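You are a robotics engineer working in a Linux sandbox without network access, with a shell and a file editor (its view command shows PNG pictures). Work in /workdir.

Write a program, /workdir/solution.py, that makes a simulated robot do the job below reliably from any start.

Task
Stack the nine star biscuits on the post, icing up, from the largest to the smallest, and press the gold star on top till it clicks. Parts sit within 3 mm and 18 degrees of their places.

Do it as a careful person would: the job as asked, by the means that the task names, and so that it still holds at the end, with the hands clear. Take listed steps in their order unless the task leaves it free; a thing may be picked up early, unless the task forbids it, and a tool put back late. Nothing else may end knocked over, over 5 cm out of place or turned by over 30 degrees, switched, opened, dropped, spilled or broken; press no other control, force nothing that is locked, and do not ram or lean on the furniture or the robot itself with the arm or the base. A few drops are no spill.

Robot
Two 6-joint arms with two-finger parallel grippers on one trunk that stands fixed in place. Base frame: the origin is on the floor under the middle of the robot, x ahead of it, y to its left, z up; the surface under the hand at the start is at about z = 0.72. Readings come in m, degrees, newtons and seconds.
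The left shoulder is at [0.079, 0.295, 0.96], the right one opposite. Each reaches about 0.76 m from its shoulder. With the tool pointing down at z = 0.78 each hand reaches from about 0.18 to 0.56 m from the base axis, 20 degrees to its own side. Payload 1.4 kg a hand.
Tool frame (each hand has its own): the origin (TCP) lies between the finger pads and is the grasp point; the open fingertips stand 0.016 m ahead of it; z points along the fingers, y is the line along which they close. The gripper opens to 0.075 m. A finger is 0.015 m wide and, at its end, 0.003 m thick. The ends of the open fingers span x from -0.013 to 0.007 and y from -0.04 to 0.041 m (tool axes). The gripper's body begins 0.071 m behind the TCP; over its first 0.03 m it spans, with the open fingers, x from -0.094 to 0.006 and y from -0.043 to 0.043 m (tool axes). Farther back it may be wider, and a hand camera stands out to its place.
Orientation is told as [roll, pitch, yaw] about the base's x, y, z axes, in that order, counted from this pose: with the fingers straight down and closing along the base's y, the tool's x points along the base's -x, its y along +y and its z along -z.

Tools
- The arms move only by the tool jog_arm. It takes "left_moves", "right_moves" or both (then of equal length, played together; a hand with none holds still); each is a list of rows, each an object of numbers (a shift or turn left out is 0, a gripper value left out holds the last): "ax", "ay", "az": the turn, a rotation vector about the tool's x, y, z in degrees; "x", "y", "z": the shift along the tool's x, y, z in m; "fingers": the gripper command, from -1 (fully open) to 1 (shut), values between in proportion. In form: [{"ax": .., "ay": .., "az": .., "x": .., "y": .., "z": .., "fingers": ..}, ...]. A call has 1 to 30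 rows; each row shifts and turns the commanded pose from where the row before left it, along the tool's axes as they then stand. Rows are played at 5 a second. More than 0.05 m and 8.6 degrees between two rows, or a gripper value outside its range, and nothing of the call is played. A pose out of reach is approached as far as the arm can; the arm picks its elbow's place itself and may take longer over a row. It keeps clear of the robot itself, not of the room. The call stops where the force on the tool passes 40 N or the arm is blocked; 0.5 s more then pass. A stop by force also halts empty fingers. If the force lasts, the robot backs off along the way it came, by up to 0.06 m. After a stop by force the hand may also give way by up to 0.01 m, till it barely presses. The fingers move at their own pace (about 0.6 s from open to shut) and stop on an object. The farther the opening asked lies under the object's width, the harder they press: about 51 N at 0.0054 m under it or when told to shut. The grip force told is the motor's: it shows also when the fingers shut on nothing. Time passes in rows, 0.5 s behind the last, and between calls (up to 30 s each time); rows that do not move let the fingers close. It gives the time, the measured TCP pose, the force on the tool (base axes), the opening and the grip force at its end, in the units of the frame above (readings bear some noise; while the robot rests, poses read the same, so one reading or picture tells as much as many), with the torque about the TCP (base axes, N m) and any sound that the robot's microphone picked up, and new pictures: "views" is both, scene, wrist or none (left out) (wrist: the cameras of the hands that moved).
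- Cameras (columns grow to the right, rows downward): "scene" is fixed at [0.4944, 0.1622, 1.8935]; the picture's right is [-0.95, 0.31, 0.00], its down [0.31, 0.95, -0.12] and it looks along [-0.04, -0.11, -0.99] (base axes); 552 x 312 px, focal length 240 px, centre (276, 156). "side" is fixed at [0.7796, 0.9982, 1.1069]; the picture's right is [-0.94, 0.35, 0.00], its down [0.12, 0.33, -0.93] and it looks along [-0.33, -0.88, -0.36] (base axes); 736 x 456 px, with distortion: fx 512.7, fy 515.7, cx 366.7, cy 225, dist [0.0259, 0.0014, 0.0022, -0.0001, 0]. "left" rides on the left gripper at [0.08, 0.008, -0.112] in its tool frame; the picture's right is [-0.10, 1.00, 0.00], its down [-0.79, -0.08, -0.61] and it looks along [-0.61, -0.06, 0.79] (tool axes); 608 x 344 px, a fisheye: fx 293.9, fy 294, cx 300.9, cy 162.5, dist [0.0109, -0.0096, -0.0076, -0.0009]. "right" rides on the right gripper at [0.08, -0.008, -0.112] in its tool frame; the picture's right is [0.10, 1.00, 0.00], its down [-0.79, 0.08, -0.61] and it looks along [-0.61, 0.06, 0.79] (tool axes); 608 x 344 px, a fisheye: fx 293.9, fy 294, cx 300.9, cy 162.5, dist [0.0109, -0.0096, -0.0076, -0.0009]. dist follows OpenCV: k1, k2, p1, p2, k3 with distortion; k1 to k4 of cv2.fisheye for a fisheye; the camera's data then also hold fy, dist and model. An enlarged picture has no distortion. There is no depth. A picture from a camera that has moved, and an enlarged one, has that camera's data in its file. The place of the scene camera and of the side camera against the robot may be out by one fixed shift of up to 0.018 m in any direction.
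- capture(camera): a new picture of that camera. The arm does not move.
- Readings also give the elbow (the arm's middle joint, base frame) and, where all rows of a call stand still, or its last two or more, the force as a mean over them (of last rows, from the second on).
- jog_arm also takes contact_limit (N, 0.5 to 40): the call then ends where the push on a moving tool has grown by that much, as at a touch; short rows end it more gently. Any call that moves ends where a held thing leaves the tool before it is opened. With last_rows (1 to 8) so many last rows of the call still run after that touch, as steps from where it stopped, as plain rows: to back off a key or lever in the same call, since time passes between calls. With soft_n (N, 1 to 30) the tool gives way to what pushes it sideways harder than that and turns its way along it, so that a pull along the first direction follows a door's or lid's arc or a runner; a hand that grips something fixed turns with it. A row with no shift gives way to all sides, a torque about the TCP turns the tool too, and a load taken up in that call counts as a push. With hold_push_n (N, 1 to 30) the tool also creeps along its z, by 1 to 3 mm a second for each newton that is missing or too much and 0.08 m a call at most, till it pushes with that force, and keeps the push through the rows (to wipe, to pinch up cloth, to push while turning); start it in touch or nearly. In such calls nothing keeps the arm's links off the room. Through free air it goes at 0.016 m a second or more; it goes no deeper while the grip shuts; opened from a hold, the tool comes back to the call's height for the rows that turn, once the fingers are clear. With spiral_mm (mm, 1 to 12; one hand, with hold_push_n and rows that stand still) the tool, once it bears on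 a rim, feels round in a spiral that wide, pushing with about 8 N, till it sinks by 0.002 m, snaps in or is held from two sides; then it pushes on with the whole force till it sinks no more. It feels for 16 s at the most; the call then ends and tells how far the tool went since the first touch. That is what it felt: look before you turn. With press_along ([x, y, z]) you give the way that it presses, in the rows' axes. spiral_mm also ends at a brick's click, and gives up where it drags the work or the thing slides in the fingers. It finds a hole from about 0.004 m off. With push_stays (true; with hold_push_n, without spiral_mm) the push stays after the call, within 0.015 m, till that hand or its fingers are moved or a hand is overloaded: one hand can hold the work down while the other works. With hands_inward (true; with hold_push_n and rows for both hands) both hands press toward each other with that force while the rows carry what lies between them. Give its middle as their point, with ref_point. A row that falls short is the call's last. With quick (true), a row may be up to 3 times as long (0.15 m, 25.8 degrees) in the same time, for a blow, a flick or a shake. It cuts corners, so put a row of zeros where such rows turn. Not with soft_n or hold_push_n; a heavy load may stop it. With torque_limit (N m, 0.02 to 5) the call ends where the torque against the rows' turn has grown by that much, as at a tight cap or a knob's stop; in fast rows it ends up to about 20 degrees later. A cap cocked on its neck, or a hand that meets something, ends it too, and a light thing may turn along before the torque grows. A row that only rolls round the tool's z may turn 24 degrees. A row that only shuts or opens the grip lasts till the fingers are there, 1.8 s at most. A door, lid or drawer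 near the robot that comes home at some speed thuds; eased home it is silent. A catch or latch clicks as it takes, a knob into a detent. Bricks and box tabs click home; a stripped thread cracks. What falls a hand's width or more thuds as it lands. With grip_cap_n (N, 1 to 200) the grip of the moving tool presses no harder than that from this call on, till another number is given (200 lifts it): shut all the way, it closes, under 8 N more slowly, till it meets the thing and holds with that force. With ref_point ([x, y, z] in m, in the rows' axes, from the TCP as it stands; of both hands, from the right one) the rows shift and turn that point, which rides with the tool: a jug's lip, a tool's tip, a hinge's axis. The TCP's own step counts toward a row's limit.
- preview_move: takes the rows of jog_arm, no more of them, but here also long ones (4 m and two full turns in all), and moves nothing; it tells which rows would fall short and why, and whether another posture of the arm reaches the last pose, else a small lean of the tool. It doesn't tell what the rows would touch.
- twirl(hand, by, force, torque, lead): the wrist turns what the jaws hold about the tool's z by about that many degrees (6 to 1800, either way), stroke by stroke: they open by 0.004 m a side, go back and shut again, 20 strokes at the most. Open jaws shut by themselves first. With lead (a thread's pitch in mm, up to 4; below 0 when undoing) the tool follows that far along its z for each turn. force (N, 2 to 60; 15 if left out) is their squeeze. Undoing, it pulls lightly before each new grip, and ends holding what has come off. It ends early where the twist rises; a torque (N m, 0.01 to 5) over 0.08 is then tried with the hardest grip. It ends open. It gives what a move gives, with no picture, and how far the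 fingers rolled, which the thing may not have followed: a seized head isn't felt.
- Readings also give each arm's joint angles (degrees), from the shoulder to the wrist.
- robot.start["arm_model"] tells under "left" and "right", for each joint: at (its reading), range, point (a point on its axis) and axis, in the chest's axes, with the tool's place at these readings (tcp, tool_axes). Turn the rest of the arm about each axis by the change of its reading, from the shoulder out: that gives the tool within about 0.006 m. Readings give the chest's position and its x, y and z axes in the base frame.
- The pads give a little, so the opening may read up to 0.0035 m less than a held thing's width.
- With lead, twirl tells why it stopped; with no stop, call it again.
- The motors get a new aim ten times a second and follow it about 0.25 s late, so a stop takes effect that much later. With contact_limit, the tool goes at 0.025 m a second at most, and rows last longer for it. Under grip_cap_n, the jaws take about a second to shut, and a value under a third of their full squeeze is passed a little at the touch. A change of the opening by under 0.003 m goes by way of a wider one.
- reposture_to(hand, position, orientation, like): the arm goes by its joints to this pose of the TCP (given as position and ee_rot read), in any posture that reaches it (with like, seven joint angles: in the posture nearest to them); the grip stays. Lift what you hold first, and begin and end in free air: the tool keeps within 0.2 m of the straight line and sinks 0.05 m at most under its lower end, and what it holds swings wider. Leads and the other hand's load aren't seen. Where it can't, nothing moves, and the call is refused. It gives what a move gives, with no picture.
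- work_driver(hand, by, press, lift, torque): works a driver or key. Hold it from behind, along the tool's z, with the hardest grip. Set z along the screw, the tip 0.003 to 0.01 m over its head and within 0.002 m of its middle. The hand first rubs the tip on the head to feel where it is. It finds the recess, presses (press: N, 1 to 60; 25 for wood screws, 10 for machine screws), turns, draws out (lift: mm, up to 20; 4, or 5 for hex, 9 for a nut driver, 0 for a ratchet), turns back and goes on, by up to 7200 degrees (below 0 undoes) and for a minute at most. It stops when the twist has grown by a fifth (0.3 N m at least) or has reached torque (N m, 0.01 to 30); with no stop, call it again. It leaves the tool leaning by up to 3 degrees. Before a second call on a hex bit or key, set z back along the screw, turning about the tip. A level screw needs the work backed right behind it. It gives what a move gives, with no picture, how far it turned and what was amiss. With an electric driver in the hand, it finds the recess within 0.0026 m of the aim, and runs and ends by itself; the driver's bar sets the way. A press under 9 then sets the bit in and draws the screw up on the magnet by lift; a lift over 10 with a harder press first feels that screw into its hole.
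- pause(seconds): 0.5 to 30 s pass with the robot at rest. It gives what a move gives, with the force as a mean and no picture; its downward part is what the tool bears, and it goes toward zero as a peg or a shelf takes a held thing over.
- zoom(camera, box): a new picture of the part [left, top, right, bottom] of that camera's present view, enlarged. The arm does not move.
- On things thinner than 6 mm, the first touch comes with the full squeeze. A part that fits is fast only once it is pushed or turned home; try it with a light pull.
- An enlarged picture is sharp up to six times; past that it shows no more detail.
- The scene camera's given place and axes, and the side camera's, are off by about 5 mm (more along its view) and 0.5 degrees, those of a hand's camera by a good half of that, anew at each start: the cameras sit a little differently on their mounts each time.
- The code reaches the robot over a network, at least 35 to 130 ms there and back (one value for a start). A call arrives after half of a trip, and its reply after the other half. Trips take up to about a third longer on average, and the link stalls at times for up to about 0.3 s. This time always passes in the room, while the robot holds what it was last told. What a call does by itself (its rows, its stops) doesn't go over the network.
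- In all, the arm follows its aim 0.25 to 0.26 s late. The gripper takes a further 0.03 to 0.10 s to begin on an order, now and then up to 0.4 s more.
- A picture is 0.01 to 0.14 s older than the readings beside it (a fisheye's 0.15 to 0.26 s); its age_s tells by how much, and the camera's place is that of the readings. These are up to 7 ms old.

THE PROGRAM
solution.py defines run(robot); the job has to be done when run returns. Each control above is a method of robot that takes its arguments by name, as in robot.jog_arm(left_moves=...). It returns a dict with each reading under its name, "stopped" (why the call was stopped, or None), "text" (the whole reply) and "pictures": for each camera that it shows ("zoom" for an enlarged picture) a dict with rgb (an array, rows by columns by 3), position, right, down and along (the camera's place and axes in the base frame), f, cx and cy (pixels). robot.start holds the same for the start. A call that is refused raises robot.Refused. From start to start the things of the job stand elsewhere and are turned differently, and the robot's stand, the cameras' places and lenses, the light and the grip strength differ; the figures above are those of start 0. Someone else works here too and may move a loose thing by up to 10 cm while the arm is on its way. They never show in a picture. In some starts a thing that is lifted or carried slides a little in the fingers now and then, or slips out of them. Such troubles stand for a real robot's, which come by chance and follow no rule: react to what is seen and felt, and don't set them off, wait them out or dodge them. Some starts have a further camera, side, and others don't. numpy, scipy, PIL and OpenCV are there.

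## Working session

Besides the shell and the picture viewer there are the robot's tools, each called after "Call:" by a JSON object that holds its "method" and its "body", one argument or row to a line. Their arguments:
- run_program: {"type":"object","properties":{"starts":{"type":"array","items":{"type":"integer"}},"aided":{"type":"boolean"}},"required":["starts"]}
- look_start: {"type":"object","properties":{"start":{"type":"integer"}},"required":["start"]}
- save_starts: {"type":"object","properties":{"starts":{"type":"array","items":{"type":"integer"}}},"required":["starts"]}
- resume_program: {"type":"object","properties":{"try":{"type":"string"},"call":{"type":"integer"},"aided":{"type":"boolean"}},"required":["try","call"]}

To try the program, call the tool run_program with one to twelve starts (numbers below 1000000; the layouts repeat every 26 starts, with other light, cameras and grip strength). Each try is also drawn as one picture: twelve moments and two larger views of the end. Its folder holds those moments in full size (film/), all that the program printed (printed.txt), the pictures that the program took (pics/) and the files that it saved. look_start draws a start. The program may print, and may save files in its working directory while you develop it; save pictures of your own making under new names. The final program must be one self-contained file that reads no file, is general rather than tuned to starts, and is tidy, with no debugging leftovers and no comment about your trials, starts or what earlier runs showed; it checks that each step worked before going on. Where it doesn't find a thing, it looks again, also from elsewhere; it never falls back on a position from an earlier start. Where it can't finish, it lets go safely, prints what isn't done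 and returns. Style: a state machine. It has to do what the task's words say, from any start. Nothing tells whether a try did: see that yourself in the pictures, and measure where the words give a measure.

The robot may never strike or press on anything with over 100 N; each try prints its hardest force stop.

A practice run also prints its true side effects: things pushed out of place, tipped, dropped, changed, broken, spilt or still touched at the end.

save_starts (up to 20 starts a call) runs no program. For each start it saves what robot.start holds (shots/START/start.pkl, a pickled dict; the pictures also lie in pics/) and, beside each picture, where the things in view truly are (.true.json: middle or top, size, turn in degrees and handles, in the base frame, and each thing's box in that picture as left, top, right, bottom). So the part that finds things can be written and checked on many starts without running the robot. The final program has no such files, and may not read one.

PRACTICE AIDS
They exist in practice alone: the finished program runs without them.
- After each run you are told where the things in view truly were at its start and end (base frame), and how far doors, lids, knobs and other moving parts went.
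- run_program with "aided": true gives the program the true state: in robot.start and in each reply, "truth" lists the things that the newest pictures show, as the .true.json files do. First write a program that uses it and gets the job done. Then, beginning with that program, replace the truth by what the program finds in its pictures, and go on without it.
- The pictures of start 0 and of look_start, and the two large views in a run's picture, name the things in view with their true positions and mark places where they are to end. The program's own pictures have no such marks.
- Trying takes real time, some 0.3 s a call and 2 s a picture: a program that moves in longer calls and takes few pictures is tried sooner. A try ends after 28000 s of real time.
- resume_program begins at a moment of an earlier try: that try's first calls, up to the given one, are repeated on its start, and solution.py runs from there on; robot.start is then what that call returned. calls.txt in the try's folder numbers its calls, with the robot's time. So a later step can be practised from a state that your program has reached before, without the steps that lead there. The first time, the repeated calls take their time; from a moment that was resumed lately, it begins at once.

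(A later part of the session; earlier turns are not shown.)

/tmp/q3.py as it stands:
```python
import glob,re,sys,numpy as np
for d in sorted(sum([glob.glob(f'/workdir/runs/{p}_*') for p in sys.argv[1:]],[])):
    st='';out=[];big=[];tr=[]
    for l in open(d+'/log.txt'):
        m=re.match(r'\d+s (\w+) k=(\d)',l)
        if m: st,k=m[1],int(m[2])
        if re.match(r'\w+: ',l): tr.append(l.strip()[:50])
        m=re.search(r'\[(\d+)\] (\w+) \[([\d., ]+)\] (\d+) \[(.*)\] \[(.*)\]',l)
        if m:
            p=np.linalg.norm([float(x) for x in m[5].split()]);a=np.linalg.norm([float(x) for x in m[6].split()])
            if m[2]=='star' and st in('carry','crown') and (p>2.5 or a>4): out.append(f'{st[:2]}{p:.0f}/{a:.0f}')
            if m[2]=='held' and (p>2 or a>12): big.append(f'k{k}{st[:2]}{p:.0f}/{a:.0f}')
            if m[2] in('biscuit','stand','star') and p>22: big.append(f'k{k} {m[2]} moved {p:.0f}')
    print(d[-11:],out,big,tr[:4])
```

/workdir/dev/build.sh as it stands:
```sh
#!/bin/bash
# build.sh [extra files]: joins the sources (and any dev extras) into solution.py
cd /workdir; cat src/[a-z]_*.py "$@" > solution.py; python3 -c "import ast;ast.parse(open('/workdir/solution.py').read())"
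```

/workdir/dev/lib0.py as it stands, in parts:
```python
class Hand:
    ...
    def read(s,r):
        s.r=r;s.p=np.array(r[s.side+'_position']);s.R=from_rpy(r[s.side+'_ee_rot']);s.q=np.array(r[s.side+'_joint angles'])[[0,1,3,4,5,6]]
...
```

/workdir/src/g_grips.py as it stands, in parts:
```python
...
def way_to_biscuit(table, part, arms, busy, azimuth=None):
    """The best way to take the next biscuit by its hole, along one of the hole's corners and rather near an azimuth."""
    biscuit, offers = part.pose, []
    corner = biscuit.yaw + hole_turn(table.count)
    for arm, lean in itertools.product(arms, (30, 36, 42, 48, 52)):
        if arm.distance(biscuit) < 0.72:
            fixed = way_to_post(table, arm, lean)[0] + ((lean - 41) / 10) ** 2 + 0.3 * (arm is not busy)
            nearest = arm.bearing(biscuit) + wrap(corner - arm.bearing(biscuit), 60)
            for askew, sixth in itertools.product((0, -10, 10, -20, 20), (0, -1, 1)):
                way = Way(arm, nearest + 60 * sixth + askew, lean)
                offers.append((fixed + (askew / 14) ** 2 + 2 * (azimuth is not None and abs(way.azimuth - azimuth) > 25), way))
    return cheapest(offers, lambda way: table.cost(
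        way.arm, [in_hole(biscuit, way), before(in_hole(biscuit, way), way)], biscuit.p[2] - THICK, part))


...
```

```bash
cd /workdir; python3 - <<'E'
p='src/g_grips.py';s=open(p).read()
old="""                offers.append((fixed + (askew / 14) ** 2 + 2 * (azimuth is not None and abs(way.azimuth - azimuth) > 25), way))"""
new="""                detour = azimuth is not None and abs(way.azimuth - azimuth) > 25
                offers.append((fixed + (askew / (14 if lean < 50 else 9)) ** 2 + 2 * detour, way))"""
assert old in s
open(p,'w').write(s.replace(old,new))
E
dev/build.sh dev/wrap.py; wc -l solution.py; cat dev/x_stuck.py
```

```text
1666 solution.py


def tell(J,label):
    T=J.robot.capture(camera=J.arm.side)['truth']
    near=lambda s:min([t for t in T if s in t['name']],key=lambda t:length(np.array(t['centre'])-J.part.pose.p),default=None)
    f=lambda t:t and (t['centre'],t['yaw'],t['tilt'],t['foot_top_z'])
    a=J.arm
    print(f'> {label} open {a.opening*1000:.1f} F',np.array(a.reply[a.side+'_wrist_force']),'M',a.reply[a.side+'_moment'],'lag',(a.aim.p-a.reading.p)*1000,f'{a.aim.angle_to(a.reading):.1f}',f(near('iced')),f(near('sheet')))
def about(pose,point,turn): return Pose(point,spin(turn))@pose.shifted(-point)
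def goto_biscuit(robot,rank=5):
    J=Job(Counted(robot));J.prepare();J.survey();J.inspect()
    J.table.biscuits=[p for p in J.table.biscuits if p.rank>rank-0.5];J.table.count=rank
    s=J.choose()
    while s!=J.pick: s=s()
    return J
def grip(J,spread=HOLE_SPREAD):
    arm, way = J.arm, J.way
    arm.set_opening(0.0)
    arm.reach(before(in_hole(J.part.pose, way), way, 0.0, 0.016), 0.1, 0.003, 1)
    J.see_biscuit(0.02)
    g = in_hole(J.part.pose, way)
    arm.reach(g, 0.03, 0.0009, 5)
    arm.set_opening(spread)
    return g
def resumed(robot,run):
    st={'arm_model':{'left': {'at': [25.08, 5.35, 0.0, 93.98, 80.61, 90.17, 24.91], 'range': [[-148.0, 173.0], [-88.0, 118.0], [0.0, 0.0], [2.0, 175.0], [-88.0, 88.0], [2.0, 178.0], [-118.0, 118.0]], 'point': [[0.06, 0.3, -0.0409], [0.0781, 0.2915, 0.0], [0.0781, 0.2915, 0.0], [0.1004, 0.2811, 0.2629], [0.3281, 0.1745, 0.2824], [0.364, 0.1577, 0.2084], [0.3283, 0.1745, 0.1731]], 'axis': [[0.0, 0.0, -1.0], [0.4239, 0.9057, 0.0], [0.0, 0.0, 0.0], [0.4239, 0.9057, 0.0], [0.4239, 0.9057, 0.0], [0.9057, -0.4239, 0.0012], [-0.0024, -0.0022, 1.0]], 'slides': [False, False, False, False, False, False, False], 'tcp': [0.2846, 0.1749, 0.042], 'tool_axes': [[-1.0, 0.0029, -0.0023], [0.0029, 1.0, 0.0022], [0.0024, 0.0022, -1.0]]}, 'right': {'at': [-27.97, 24.94, 0.0, 82.6, 72.01, 90.67, -27.87], 'range': [[-148.0, 173.0], [-88.0, 118.0], [0.0, 0.0], [2.0, 175.0], [-88.0, 88.0], [2.0, 178.0], [-118.0, 118.0]], 'point': [[0.06, -0.3, -0.0409], [0.0777, -0.3094, 0.0], [0.0777, -0.3094, 0.0], [0.176, -0.3616, 0.2394], [0.3983, -0.4796, 0.2227], [0.4337, -0.4984, 0.149], [0.3988, -0.4804, 0.1134]], 'axis': [[0.0, 0.0, 1.0], [0.469, 0.8832, 0.0], [0.0, 0.0, 0.0], [0.469, 0.8832, 0.0], [0.469, 0.8832, 0.0], [-0.8832, 0.469, -0.0078], [0.0014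, -0.014, -0.9999]], 'slides': [False, False, False, False, False, False, False], 'tcp': [0.355, -0.4822, -0.0176], 'tool_axes': [[-1.0, 0.0018, -0.0015], [0.0018, 0.9999, -0.014], [0.0014, -0.014, -0.9999]]}}};pics={}
    for c in ('left','right'):
        r=robot.capture(camera=c);pics[c]=r['pictures'][c]
    st.update({k:v for k,v in robot.pause(seconds=0.5).items() if k!='pictures'});st['pictures']=pics
    class R:
        start=st;Refused=robot.Refused
        def __getattr__(s,n): return getattr(robot,n)
    return R()
```

Call:
{"method": "run_program", "body": {
  "starts": [28,81,36,2,87,88,89,90,91,92,93,94]
}}

```text
start 28: the program ran to its end; ended at 736 s after 539 calls; force stops 0; side effects: none; picture: runs/052_start28/film.png
truly, at the start (base frame, m): iced star biscuit middle [0.673, -0.073, 0.726], turned -47.0 degrees; iced star biscuit middle [0.545, 0.36, 0.73], turned -32.0 degrees; iced star biscuit middle [0.548, 0.108, 0.73], turned 163.0 degrees; iced star biscuit middle [0.767, -0.49, 0.726], turned -10.0 degrees; iced star biscuit middle [0.289, -0.311, 0.726], turned -123.0 degrees; iced star biscuit middle [0.319, 0.024, 0.726], turned -96.0 degrees; iced star biscuit middle [0.591, 0.225, 0.73], turned 102.0 degrees; iced star biscuit middle [0.518, -0.222, 0.73], turned -109.0 degrees; iced star biscuit middle [0.399, 0.158, 0.726], turned 34.0 degrees; gold star finial middle [0.535, -0.448, 0.747], turned -31.0 degrees; biscuit tree stand middle [0.52, -0.07, 0.79], turned -90.0 degrees; baking sheet middle [0.582, 0.241, 0.724], turned -91.0 degrees; baking sheet middle [0.594, -0.357, 0.724], turned -83.0 degrees
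truly, at the end (base frame, m): iced star biscuit middle [0.52, -0.07, 0.742], turned -29.0 degrees; iced star biscuit middle [0.52, -0.07, 0.754], turned -89.0 degrees; iced star biscuit middle [0.52, -0.07, 0.766], turned 150.0 degrees; iced star biscuit middle [0.52, -0.07, 0.778], turned 86.0 degrees; iced star biscuit middle [0.52, -0.07, 0.79], turned -30.0 degrees; iced star biscuit middle [0.52, -0.07, 0.802], turned -151.0 degrees; iced star biscuit middle [0.52, -0.07, 0.814], turned 90.0 degrees; iced star biscuit middle [0.52, -0.07, 0.826], turned -91.0 degrees; iced star biscuit middle [0.52, -0.07, 0.838], turned 29.0 degrees; gold star finial middle [0.52, -0.07, 0.871], turned 25.0 degrees
56s    !! thud None
297s pick: the fingertips missed the hole of biscuit 4
722s    !! snap None
729s The nine biscuits are stacked and the gold star has clicked.
736s end 735.5 539

start 81: the program ran to its end; ended at 417 s after 312 calls; force stops 0; side effects: none; picture: runs/052_start81/film.png
truly, at the start (base frame, m): iced star biscuit middle [0.556, -0.18, 0.73], turned -70.0 degrees; iced star biscuit middle [0.394, 0.379, 0.73], turned -38.0 degrees; iced star biscuit middle [0.422, 0.134, 0.73], turned 36.0 degrees; iced star biscuit middle [0.568, -0.332, 0.73], turned -43.0 degrees; iced star biscuit middle [0.356, -0.346, 0.726], turned -120.0 degrees; iced star biscuit middle [0.674, 0.022, 0.726], turned 40.0 degrees; iced star biscuit middle [0.475, 0.276, 0.73], turned -71.0 degrees; iced star biscuit middle [0.303, -0.09, 0.726], turned -120.0 degrees; iced star biscuit middle [0.332, 0.219, 0.73], turned -89.0 degrees; gold star finial middle [0.684, -0.49, 0.743], turned 171.0 degrees; baking sheet middle [0.416,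 0.256, 0.724], turned -98.0 degrees; biscuit tree stand middle [0.47, -0.02, 0.79], turned -90.0 degrees; baking sheet middle [0.52, -0.295, 0.724], turned -90.0 degrees
truly, at the end (base frame, m): iced star biscuit middle [0.47, -0.02, 0.742], turned -29.0 degrees; iced star biscuit middle [0.47, -0.02, 0.754], turned -91.0 degrees; iced star biscuit middle [0.47, -0.02, 0.766], turned 30.0 degrees; iced star biscuit middle [0.47, -0.02, 0.778], turned -29.0 degrees; iced star biscuit middle [0.47, -0.02, 0.79], turned -92.0 degrees; iced star biscuit middle [0.47, -0.02, 0.802], turned 34.0 degrees; iced star biscuit middle [0.47, -0.02, 0.814], turned -95.0 degrees; iced star biscuit middle [0.47, -0.02, 0.826], turned -94.0 degrees; iced star biscuit middle [0.47, -0.02, 0.838], turned -89.0 degrees; gold star finial middle [0.47, -0.02, 0.871], turned -147.0 degrees
122s    !! thud None
404s    !! snap None
410s The nine biscuits are stacked and the gold star has clicked.
417s end 416.9 312

start 36: the program ran to its end; ended at 453 s after 335 calls; force stops 0; side effects: none; picture: runs/052_start36/film.png
truly, at the start (base frame, m): iced star biscuit middle [0.688, 0.025, 0.726], turned -24.0 degrees; iced star biscuit middle [0.481, 0.474, 0.73], turned -31.0 degrees; iced star biscuit middle [0.563, 0.257, 0.73], turned -71.0 degrees; iced star biscuit middle [0.616, -0.154, 0.73], turned -39.0 degrees; iced star biscuit middle [0.508, -0.332, 0.73], turned -39.0 degrees; iced star biscuit middle [0.373, 0.277, 0.726], turned 51.0 degrees; iced star biscuit middle [0.759, 0.224, 0.726], turned -147.0 degrees; iced star biscuit middle [0.503, -0.096, 0.73], turned 154.0 degrees; iced star biscuit middle [0.372, 0.082, 0.726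], turned -4.0 degrees; gold star finial middle [0.295, -0.1, 0.743], turned 66.0 degrees; biscuit tree stand middle [0.47, 0.08, 0.79], turned -90.0 degrees; baking sheet middle [0.52, 0.355, 0.724], turned -90.0 degrees; baking sheet middle [0.564, -0.203, 0.724], turned -92.0 degrees
truly, at the end (base frame, m): iced star biscuit middle [0.47, 0.08, 0.742], turned -27.0 degrees; iced star biscuit middle [0.47, 0.08, 0.754], turned -90.0 degrees; iced star biscuit middle [0.47, 0.08, 0.766], turned -90.0 degrees; iced star biscuit middle [0.47, 0.08, 0.778], turned -30.0 degrees; iced star biscuit middle [0.47, 0.08, 0.79], turned -32.0 degrees; iced star biscuit middle [0.47, 0.08, 0.802], turned 29.0 degrees; iced star biscuit middle [0.47, 0.08, 0.814], turned -153.0 degrees; iced star biscuit middle [0.47, 0.08, 0.826], turned 149.0 degrees; iced star biscuit middle [0.47, 0.08, 0.838], turned -30.0 degrees; gold star finial middle [0.47, 0.08, 0.871], turned 153.0 degrees
60s    !! thud None
90s    !! thud None
119s    !! thud None
311s pick: biscuit 8 is not where it was seen
441s    !! snap None
448s The nine biscuits are stacked and the gold star has clicked.
453s end 453.4 335

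start 2: the program ran to its end; ended at 482 s after 325 calls; force stops 0; side effects: none; picture: runs/052_start2/film.png
truly, at the start (base frame, m): iced star biscuit middle [0.673, -0.073, 0.726], turned -47.0 degrees; iced star biscuit middle [0.545, 0.36, 0.73], turned -32.0 degrees; iced star biscuit middle [0.548, 0.108, 0.73], turned 163.0 degrees; iced star biscuit middle [0.767, -0.49, 0.726], turned -10.0 degrees; iced star biscuit middle [0.289, -0.311, 0.726], turned -123.0 degrees; iced star biscuit middle [0.319, 0.024, 0.726], turned -96.0 degrees; iced star biscuit middle [0.591, 0.225, 0.73], turned 102.0 degrees; iced star biscuit middle [0.518, -0.222, 0.73], turned -109.0 degrees; iced star biscuit middle [0.399, 0.158, 0.726], turned 34.0 degrees; gold star finial middle [0.535, -0.448, 0.747], turned -31.0 degrees; biscuit tree stand middle [0.52, -0.07, 0.79], turned -90.0 degrees; baking sheet middle [0.582, 0.241, 0.724], turned -91.0 degrees; baking sheet middle [0.594, -0.357, 0.724], turned -83.0 degrees
truly, at the end (base frame, m): iced star biscuit middle [0.52, -0.07, 0.742], turned -24.0 degrees; iced star biscuit middle [0.52, -0.07, 0.754], turned -91.0 degrees; iced star biscuit middle [0.52, -0.07, 0.766], turned 153.0 degrees; iced star biscuit middle [0.52, -0.07, 0.778], turned 27.0 degrees; iced star biscuit middle [0.52, -0.07, 0.79], turned -89.0 degrees; iced star biscuit middle [0.52, -0.07, 0.802], turned -30.0 degrees; iced star biscuit middle [0.52, -0.07, 0.814], turned 90.0 degrees; iced star biscuit middle [0.52, -0.07, 0.826], turned -91.0 degrees; iced star biscuit middle [0.52, -0.07, 0.838], turned 31.0 degrees; gold star finial middle [0.52, -0.07, 0.871], turned 26.0 degrees
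60s    !! thud None
469s    !! snap None
475s The nine biscuits are stacked and the gold star has clicked.
482s end 481.5 325

start 87: the program ran to its end; ended at 415 s after 308 calls; force stops 0; side effects: none; picture: runs/052_start87/film.png
truly, at the start (base frame, m): iced star biscuit middle [0.556, -0.18, 0.73], turned -70.0 degrees; iced star biscuit middle [0.513, 0.382, 0.73], turned -33.0 degrees; iced star biscuit middle [0.592, 0.129, 0.73], turned 8.0 degrees; iced star biscuit middle [0.73, -0.252, 0.726], turned 148.0 degrees; iced star biscuit middle [0.468, -0.425, 0.73], turned -38.0 degrees; iced star biscuit middle [0.492, 0.252, 0.73], turned -69.0 degrees; iced star biscuit middle [0.361, 0.21, 0.726], turned -36.0 degrees; iced star biscuit middle [0.291, -0.279, 0.726], turned 148.0 degrees; iced star biscuit middle [0.308, -0.012, 0.726], turned -113.0 degrees; gold star finial middle [0.774, -0.402, 0.743], turned 5.0 degrees; biscuit tree stand middle [0.47, -0.02, 0.79], turned -90.0 degrees; baking sheet middle [0.52, -0.295, 0.724], turned -90.0 degrees; baking sheet middle [0.548, 0.261, 0.724], turned -92.0 degrees
truly, at the end (base frame, m): iced star biscuit middle [0.47, -0.02, 0.742], turned -30.0 degrees; iced star biscuit middle [0.47, -0.02, 0.754], turned -90.0 degrees; iced star biscuit middle [0.47, -0.02, 0.766], turned -27.0 degrees; iced star biscuit middle [0.47, -0.02, 0.778], turned 147.0 degrees; iced star biscuit middle [0.47, -0.02, 0.79], turned 34.0 degrees; iced star biscuit middle [0.47, -0.02, 0.802], turned -92.0 degrees; iced star biscuit middle [0.47, -0.02, 0.814], turned -32.0 degrees; iced star biscuit middle [0.47, -0.02, 0.826], turned -150.0 degrees; iced star biscuit middle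 [0.47, -0.02, 0.838], turned -90.0 degrees; gold star finial middle [0.47, -0.02, 0.871], turned 35.0 degrees
59s    !! thud None
97s    !! thud None
312s pick: biscuit 9 is not where it was seen
402s    !! snap None
409s The nine biscuits are stacked and the gold star has clicked.
415s end 415.2 308

start 88: the program ran to its end; ended at 412 s after 319 calls; force stops 0; side effects: none; picture: runs/052_start88/film.png
truly, at the start (base frame, m): iced star biscuit middle [0.688, 0.025, 0.726], turned -24.0 degrees; iced star biscuit middle [0.481, 0.474, 0.73], turned -31.0 degrees; iced star biscuit middle [0.563, 0.257, 0.73], turned -71.0 degrees; iced star biscuit middle [0.616, -0.154, 0.73], turned -39.0 degrees; iced star biscuit middle [0.508, -0.332, 0.73], turned -39.0 degrees; iced star biscuit middle [0.373, 0.277, 0.726], turned 51.0 degrees; iced star biscuit middle [0.759, 0.224, 0.726], turned -147.0 degrees; iced star biscuit middle [0.503, -0.096, 0.73], turned 154.0 degrees; iced star biscuit middle [0.372, 0.082, 0.726], turned -4.0 degrees; gold star finial middle [0.295, -0.1, 0.743], turned 66.0 degrees; biscuit tree stand middle [0.47, 0.08, 0.79], turned -90.0 degrees; baking sheet middle [0.52, 0.355, 0.724], turned -90.0 degrees; baking sheet middle [0.564, -0.203, 0.724], turned -92.0 degrees
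truly, at the end (base frame, m): iced star biscuit middle [0.47, 0.08, 0.742], turned -30.0 degrees; iced star biscuit middle [0.47, 0.08, 0.754], turned -90.0 degrees; iced star biscuit middle [0.47, 0.08, 0.766], turned -90.0 degrees; iced star biscuit middle [0.47, 0.08, 0.778], turned -27.0 degrees; iced star biscuit middle [0.47, 0.08, 0.79], turned -32.0 degrees; iced star biscuit middle [0.47, 0.08, 0.802], turned 28.0 degrees; iced star biscuit middle [0.47, 0.08, 0.814], turned -150.0 degrees; iced star biscuit middle [0.47, 0.08, 0.826], turned 148.0 degrees; iced star biscuit middle [0.47, 0.08, 0.838], turned -29.0 degrees; gold star finial middle [0.47, 0.08, 0.871], turned 152.0 degrees
97s    !! thud None
126s    !! thud None
400s    !! snap None
406s The nine biscuits are stacked and the gold star has clicked.
412s end 411.6 319

start 89: the program ran to its end; ended at 417 s after 307 calls; force stops 0; side effects: none; picture: runs/052_start89/film.png
truly, at the start (base frame, m): iced star biscuit middle [0.656, 0.125, 0.726], turned -101.0 degrees; iced star biscuit middle [0.488, 0.463, 0.73], turned -125.0 degrees; iced star biscuit middle [0.563, 0.307, 0.73], turned -71.0 degrees; iced star biscuit middle [0.509, -0.287, 0.73], turned 73.0 degrees; iced star biscuit middle [0.307, -0.118, 0.726], turned -106.0 degrees; iced star biscuit middle [0.285, 0.207, 0.726], turned 73.0 degrees; iced star biscuit middle [0.71, 0.262, 0.726], turned -69.0 degrees; iced star biscuit middle [0.573, -0.025, 0.73], turned 38.0 degrees; iced star biscuit middle [0.47, 0.307, 0.73], turned 87.0 degrees; gold star finial middle [0.559, -0.413, 0.743], turned 136.0 degrees; biscuit tree stand middle [0.47, 0.13, 0.79], turned -90.0 degrees; baking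 sheet middle [0.52, 0.405, 0.724], turned -90.0 degrees; baking sheet middle [0.52, -0.145, 0.724], turned -90.0 degrees; cake pillar middle [0.445, -0.795, 0.794], turned -90.0 degrees; cake pillar middle [0.445, -0.845, 0.794], turned -90.0 degrees
truly, at the end (base frame, m): iced star biscuit middle [0.47, 0.13, 0.742], turned -89.0 degrees; iced star biscuit middle [0.47, 0.13, 0.754], turned -150.0 degrees; iced star biscuit middle [0.47, 0.13, 0.766], turned -90.0 degrees; iced star biscuit middle [0.47, 0.13, 0.778], turned 90.0 degrees; iced star biscuit middle [0.47, 0.13, 0.79], turned -150.0 degrees; iced star biscuit middle [0.47, 0.13, 0.802], turned 29.0 degrees; iced star biscuit middle [0.47, 0.13, 0.814], turned -88.0 degrees; iced star biscuit middle [0.47, 0.13, 0.826], turned 29.0 degrees; iced star biscuit middle [0.47, 0.13, 0.838], turned 30.0 degrees; gold star finial middle [0.47, 0.13, 0.871], turned -133.0 degrees
56s    !! thud None
92s    !! thud None
402s    !! snap None
409s The nine biscuits are stacked and the gold star has clicked.
417s end 417.4 307

start 90: the program ran to its end; ended at 436 s after 305 calls; force stops 0; side effects: none; picture: runs/052_start90/film.png
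truly, at the start (base frame, m): iced star biscuit middle [0.587, -0.16, 0.73], turned -29.0 degrees; iced star biscuit middle [0.415, 0.488, 0.73], turned -40.0 degrees; iced star biscuit middle [0.422, 0.277, 0.73], turned 177.0 degrees; iced star biscuit middle [0.723, -0.325, 0.726], turned 44.0 degrees; iced star biscuit middle [0.551, -0.297, 0.73], turned -23.0 degrees; iced star biscuit middle [0.283, 0.368, 0.726], turned 147.0 degrees; iced star biscuit middle [0.511, 0.387, 0.73], turned -101.0 degrees; iced star biscuit middle [0.368, -0.039, 0.726], turned -68.0 degrees; iced star biscuit middle [0.365, 0.108, 0.726], turned 7.0 degrees; gold star finial middle [0.347, -0.194, 0.743], turned -155.0 degrees; biscuit tree stand middle [0.47, 0.08, 0.79], turned -90.0 degrees; baking sheet middle [0.434, 0.364, 0.724], turned -99.0 degrees
truly, at the end (base frame, m): iced star biscuit middle [0.47, 0.08, 0.742], turned -27.0 degrees; iced star biscuit middle [0.47, 0.08, 0.754], turned -90.0 degrees; iced star biscuit middle [0.47, 0.08, 0.766], turned 148.0 degrees; iced star biscuit middle [0.47, 0.08, 0.778], turned 91.0 degrees; iced star biscuit middle [0.47, 0.08, 0.79], turned 30.0 degrees; iced star biscuit middle [0.47, 0.08, 0.802], turned 29.0 degrees; iced star biscuit middle [0.47, 0.08, 0.814], turned -150.0 degrees; iced star biscuit middle [0.47, 0.08, 0.826], turned -30.0 degrees; iced star biscuit middle [0.47, 0.08, 0.838], turned 30.0 degrees; gold star finial middle [0.47, 0.08, 0.871], turned -135.0 degrees
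73s    !! thud None
115s    !! thud None
422s    !! snap None
428s The nine biscuits are stacked and the gold star has clicked.
436s end 435.9 305

start 91: the program ran to its end; ended at 414 s after 299 calls; force stops 0; side effects: none; picture: runs/052_start91/film.png
truly, at the start (base frame, m): iced star biscuit middle [0.498, -0.084, 0.73], turned -77.0 degrees; iced star biscuit middle [0.567, 0.491, 0.73], turned -33.0 degrees; iced star biscuit middle [0.588, 0.258, 0.73], turned 85.0 degrees; iced star biscuit middle [0.549, -0.229, 0.73], turned -39.0 degrees; iced star biscuit middle [0.416, -0.446, 0.726], turned 76.0 degrees; iced star biscuit middle [0.384, 0.219, 0.726], turned 176.0 degrees; iced star biscuit middle [0.657, 0.397, 0.73], turned -66.0 degrees; iced star biscuit middle [0.427, -0.211, 0.73], turned 70.0 degrees; iced star biscuit middle [0.62, 0.089, 0.726], turned -173.0 degrees; gold star finial middle [0.73, -0.307, 0.743], turned -41.0 degrees; cake pillar middle [0.445, -0.845, 0.794], turned -90.0 degrees; baking sheet middle [0.498, -0.196, 0.724], turned -86.0 degrees; cake pillar middle [0.445, -0.895, 0.794], turned -90.0 degrees; baking sheet middle [0.601, 0.371, 0.724], turned -92.0 degrees
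truly, at the end (base frame, m): iced star biscuit middle [0.47, 0.08, 0.742], turned -83.0 degrees; iced star biscuit middle [0.47, 0.08, 0.754], turned -82.0 degrees; iced star biscuit middle [0.47, 0.08, 0.766], turned 24.0 degrees; iced star biscuit middle [0.47, 0.08, 0.778], turned -30.0 degrees; iced star biscuit middle [0.47, 0.08, 0.79], turned 152.0 degrees; iced star biscuit middle [0.47, 0.08, 0.802], turned 148.0 degrees; iced star biscuit middle [0.47, 0.08, 0.814], turned -87.0 degrees; iced star biscuit middle [0.47, 0.08, 0.826], turned 90.0 degrees; iced star biscuit middle [0.47, 0.08, 0.838], turned -149.0 degrees; gold star finial middle [0.47, 0.08, 0.871], turned 43.0 degrees
53s    !! thud None
401s    !! snap None
407s The nine biscuits are stacked and the gold star has clicked.
414s end 414.3 299

start 92: the program ran to its end; ended at 506 s after 354 calls; force stops 0; side effects: none; picture: runs/052_start92/film.png
truly, at the start (base frame, m): iced star biscuit middle [0.695, 0.019, 0.726], turned -79.0 degrees; iced star biscuit middle [0.481, 0.474, 0.73], turned -31.0 degrees; iced star biscuit middle [0.563, 0.257, 0.73], turned -71.0 degrees; iced star biscuit middle [0.534, -0.235, 0.73], turned 104.0 degrees; iced star biscuit middle [0.536, -0.362, 0.73], turned -30.0 degrees; iced star biscuit middle [0.346, 0.113, 0.726], turned 155.0 degrees; iced star biscuit middle [0.768, 0.367, 0.726], turned -1.0 degrees; iced star biscuit middle [0.294, -0.115, 0.726], turned 68.0 degrees; iced star biscuit middle [0.439, 0.322, 0.73], turned -137.0 degrees; gold star finial middle [0.583, -0.051, 0.747], turned -151.0 degrees; biscuit tree stand middle [0.47, 0.08, 0.79], turned -90.0 degrees; baking sheet middle [0.52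, 0.355, 0.724], turned -90.0 degrees; baking sheet middle [0.57, -0.227, 0.724], turned -82.0 degrees; cake pillar middle [0.445, -0.845, 0.794], turned -90.0 degrees
truly, at the end (base frame, m): iced star biscuit middle [0.47, 0.08, 0.742], turned -82.0 degrees; iced star biscuit middle [0.47, 0.081, 0.754], turned -88.0 degrees; iced star biscuit middle [0.47, 0.08, 0.766], turned -90.0 degrees; iced star biscuit middle [0.47, 0.08, 0.778], turned 151.0 degrees; iced star biscuit middle [0.47, 0.08, 0.79], turned 28.0 degrees; iced star biscuit middle [0.47, 0.08, 0.802], turned 152.0 degrees; iced star biscuit middle [0.47, 0.08, 0.814], turned -31.0 degrees; iced star biscuit middle [0.47, 0.08, 0.826], turned 149.0 degrees; iced star biscuit middle [0.47, 0.08, 0.838], turned -150.0 degrees; gold star finial middle [0.47, 0.08, 0.871], turned -137.0 degrees
108s    !! thud None
492s    !! snap None
498s The nine biscuits are stacked and the gold star has clicked.
506s end 506.0 354

start 93: the program ran to its end; ended at 501 s after 344 calls; force stops 0; side effects: none; picture: runs/052_start93/film.png
truly, at the start (base frame, m): iced star biscuit middle [0.505, -0.237, 0.73], turned -88.0 degrees; iced star biscuit middle [0.349, 0.388, 0.73], turned -9.0 degrees; iced star biscuit middle [0.45, 0.169, 0.73], turned 19.0 degrees; iced star biscuit middle [0.48, -0.399, 0.73], turned 168.0 degrees; iced star biscuit middle [0.346, -0.443, 0.73], turned -56.0 degrees; iced star biscuit middle [0.61, -0.039, 0.726], turned 88.0 degrees; iced star biscuit middle [0.47, 0.338, 0.73], turned -42.0 degrees; iced star biscuit middle [0.381, -0.334, 0.73], turned -75.0 degrees; iced star biscuit middle [0.768, 0.206, 0.726], turned -8.0 degrees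; gold star finial middle [0.661, -0.53, 0.743], turned 18.0 degrees; biscuit tree stand middle [0.47, -0.02, 0.79], turned -90.0 degrees; baking sheet middle [0.429, 0.292, 0.724], turned -68.0 degrees; baking sheet middle [0.435, -0.335, 0.724], turned -108.0 degrees
truly, at the end (base frame, m): iced star biscuit middle [0.47, -0.02, 0.742], turned -89.0 degrees; iced star biscuit middle [0.47, -0.02, 0.754], turned -90.0 degrees; iced star biscuit middle [0.47, -0.02, 0.766], turned 30.0 degrees; iced star biscuit middle [0.47, -0.02, 0.778], turned -150.0 degrees; iced star biscuit middle [0.47, -0.02, 0.79], turned 29.0 degrees; iced star biscuit middle [0.47, -0.02, 0.802], turned 88.0 degrees; iced star biscuit middle [0.47, -0.02, 0.814], turned -90.0 degrees; iced star biscuit middle [0.47, -0.02, 0.826], turned -32.0 degrees; iced star biscuit middle [0.47, -0.02, 0.838], turned -29.0 degrees; gold star finial middle [0.47, -0.02, 0.871], turned 32.0 degrees
58s    !! thud None
488s    !! snap None
495s The nine biscuits are stacked and the gold star has clicked.
501s end 501.1 344

start 94: the program ran to its end; ended at 457 s after 316 calls; force stops 0; side effects: none; picture: runs/052_start94/film.png
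truly, at the start (base frame, m): iced star biscuit middle [0.481, -0.173, 0.73], turned -144.0 degrees; iced star biscuit middle [0.531, 0.419, 0.73], turned -39.0 degrees; iced star biscuit middle [0.655, -0.004, 0.726], turned -114.0 degrees; iced star biscuit middle [0.568, -0.332, 0.73], turned -43.0 degrees; iced star biscuit middle [0.468, -0.425, 0.73], turned -38.0 degrees; iced star biscuit middle [0.336, 0.174, 0.726], turned 160.0 degrees; iced star biscuit middle [0.592, 0.259, 0.73], turned -16.0 degrees; iced star biscuit middle [0.273, -0.347, 0.726], turned 150.0 degrees; iced star biscuit middle [0.514, 0.273, 0.73], turned 101.0 degrees; gold star finial middle [0.744, -0.233, 0.743], turned -105.0 degrees; baking sheet middle [0.52, -0.295, 0.724], turned -90.0 degrees; baking sheet middle [0.553, 0.296, 0.724], turned -98.0 degrees
truly, at the end (base frame, m): iced star biscuit middle [0.47, -0.02, 0.742], turned -149.0 degrees; iced star biscuit middle [0.47, -0.02, 0.754], turned -33.0 degrees; iced star biscuit middle [0.47, -0.02, 0.766], turned -89.0 degrees; iced star biscuit middle [0.47, -0.02, 0.778], turned -32.0 degrees; iced star biscuit middle [0.47, -0.02, 0.79], turned 31.0 degrees; iced star biscuit middle [0.47, -0.02, 0.802], turned 151.0 degrees; iced star biscuit middle [0.47, -0.02, 0.814], turned -28.0 degrees; iced star biscuit middle [0.47, -0.02, 0.826], turned -91.0 degrees; iced star biscuit middle [0.47, -0.02, 0.838], turned 90.0 degrees; gold star finial middle [0.47, -0.02, 0.871], turned -126.0 degrees
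52s    !! thud None
67s pick: biscuit 2 is not where it was seen
444s    !! snap None
450s The nine biscuits are stacked and the gold star has clicked.
457s end 456.9 316
```

```bash
cd /workdir; python3 /tmp/q3.py 052; grep -B4 -A8 "is not where" runs/052_start{36,87,94}/log.txt | cut -c1-200 | sed 's/runs.052_//' ; ls runs | grep -E "start(8|34|60|86)$"
```

```text
/052_start2 [] ['k1 biscuit moved 31', 'k1 stand moved 26', 'k2 biscuit moved 28', 'k3 biscuit moved 23', 'k3 stand moved 32', 'k4 biscuit moved 25', 'k4 stand moved 22', 'k5 biscuit moved 29', 'k6 biscuit moved 29', 'k7 stand moved 24', 'k9 star moved 24'] []
052_start28 [] ['k0 stand moved 30', 'k1 stand moved 24', 'k3 stand moved 30', 'k4 biscuit moved 25', 'k5 biscuit moved 30', 'k7 stand moved 24', 'k8 biscuit moved 34'] ['pick: the fingertips missed the hole of biscuit 4']
052_start36 [] [] ['pick: biscuit 8 is not where it was seen']
052_start81 [] [] []
052_start87 ['ca6/2'] [] ['pick: biscuit 9 is not where it was seen']
052_start88 [] ['k4ca3/1'] []
052_start89 [] ['k0ca2/1', 'k1 biscuit moved 53', 'k1 biscuit moved 32', 'k6ca2/1'] []
052_start90 ['ca3/0'] [] []
052_start91 [] ['k8 biscuit moved 63'] []
052_start92 [] ['k3 stand moved 22', 'k7 biscuit moved 26'] []
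052_start93 [] ['k0 stand moved 22', 'k1 stand moved 31', 'k3 stand moved 26', 'k6 stand moved 26', 'k7 stand moved 23', 'k8 stand moved 25', 'k9 stand moved 25'] []
052_start94 ['ca3/7'] [] ['pick: biscuit 2 is not where it was seen']
start36/log.txt-304s approach k=7 left az=-26 lean=42 r0 s0 open=2.5 calls=227
start36/log.txt-   [71] biscuit [1.0] 360 [ 7.8 -5.   7. ] [-0.5  0.  -0.4]
start36/log.txt-308s pick k=7 left az=-27 lean=42 r0 s0 open=2.5 calls=229
start36/log.txt-   [72] biscuit [0.97] 211 None
start36/log.txt:pick: biscuit 8 is not where it was seen
start36/log.txt-311s recover k=7 left az=-27 lean=42 r0 s0 open=0.0 calls=232
start36/log.txt-314s survey k=7 left az=-27 lean=42 r0 s0 open=0.0 calls=234
start36/log.txt-   stand [472.5  77.5 717.6] ranks [6.97, 7.89] bare [(614, 0.78, [0.29, -0.1])]
start36/log.txt-322s inspect k=7 left az=-27 lean=42 r0 s0 open=0.0 calls=244
start36/log.txt-   [73] stand [0.82, 0.73] 297 [-1.4  1.3  1. ] [ 0.4 -0.   0.1]
start36/log.txt-334s approach k=7 right az=32 lean=42 r0 s0 open=2.0 calls=247
start36/log.txt-   [74] biscuit [1.0] 360 [8.2 2.7 2.8] [-0.5 -1.2  1.8]
start36/log.txt-340s pick k=7 right az=34 lean=42 r0 s0 open=2.0 calls=249
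--
start87/log.txt-306s approach k=8 left az=-54 lean=42 r0 s0 open=2.5 calls=225
start87/log.txt-   [77] biscuit [1.0] 360 [-0.1 -4.1  0. ] [-0.1  0.1 -1. ]
start87/log.txt-309s pick k=8 left az=-55 lean=42 r0 s0 open=2.5 calls=227
start87/log.txt-   [78] biscuit [0.0] 0 None
start87/log.txt:pick: biscuit 9 is not where it was seen
start87/log.txt-312s recover k=8 left az=-55 lean=42 r0 s0 open=0.0 calls=231
start87/log.txt-315s survey k=8 left az=-55 lean=42 r0 s0 open=0.0 calls=233
start87/log.txt-   stand [471.1 -23.9 722. ] ranks [7.75] bare [(810, 0.85, [0.77, -0.4])]
start87/log.txt-321s inspect k=8 left az=-55 lean=42 r0 s0 open=0.0 calls=238
start87/log.txt-   [79] stand [0.79, 0.61] 285 [-1.2  9.9  2.1] [-0.8  0.1  1. ]
start87/log.txt-328s approach k=8 right az=6 lean=42 r0 s0 open=2.0 calls=240
start87/log.txt-   [80] biscuit [1.0] 360 [-3.3 14.1  3.4] [ 1.4  0.2 -0.6]
start87/log.txt-332s pick k=8 right az=6 lean=42 r0 s0 open=2.0 calls=242
--
start94/log.txt-59s approach k=1 left az=21 lean=42 r0 s0 open=75.0 calls=47
start94/log.txt-   [13] biscuit [0.98] 353 [-10.3   1.2  -2.9] [ 1.6 -0.6  0.9]
start94/log.txt-64s pick k=1 left az=22 lean=42 r0 s0 open=75.0 calls=49
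start94/log.txt-   [14] biscuit [0.24] 67 None
start94/log.txt:pick: biscuit 2 is not where it was seen
start94/log.txt-67s recover k=1 left az=22 lean=42 r0 s0 open=0.0 calls=52
start94/log.txt-70s survey k=1 left az=22 lean=42 r0 s0 open=0.0 calls=54
start94/log.txt-   stand [469.8 -23.6 725. ] ranks [1.05, 2.07, 3.03, 4.1, 5.14, 5.95, 6.94, 7.76] bare [(511, 0.89, [0.76, -0.23])]
start94/log.txt-75s inspect k=1 left az=22 lean=42 r0 s0 open=0.0 calls=66
start94/log.txt-   [15] stand [0.88, 0.88] 316 [ 0.9  1.8 -6.1] [-2.1  0.9 -0.1]
start94/log.txt-87s approach k=1 left az=-39 lean=42 r0 s0 open=0.0 calls=69
start94/log.txt-   [16] biscuit [0.98] 351 [-11.8  -1.5  -2.5] [0.1 0.5 0.2]
start94/log.txt-92s pick k=1 left az=-39 lean=42 r0 s0 open=0.0 calls=71
027_start60
028_start60
029_start60
030_start60
031_start60
033_start60
034_start60
035_start60
036_start60
037_start60
038_start60
039_start86
```

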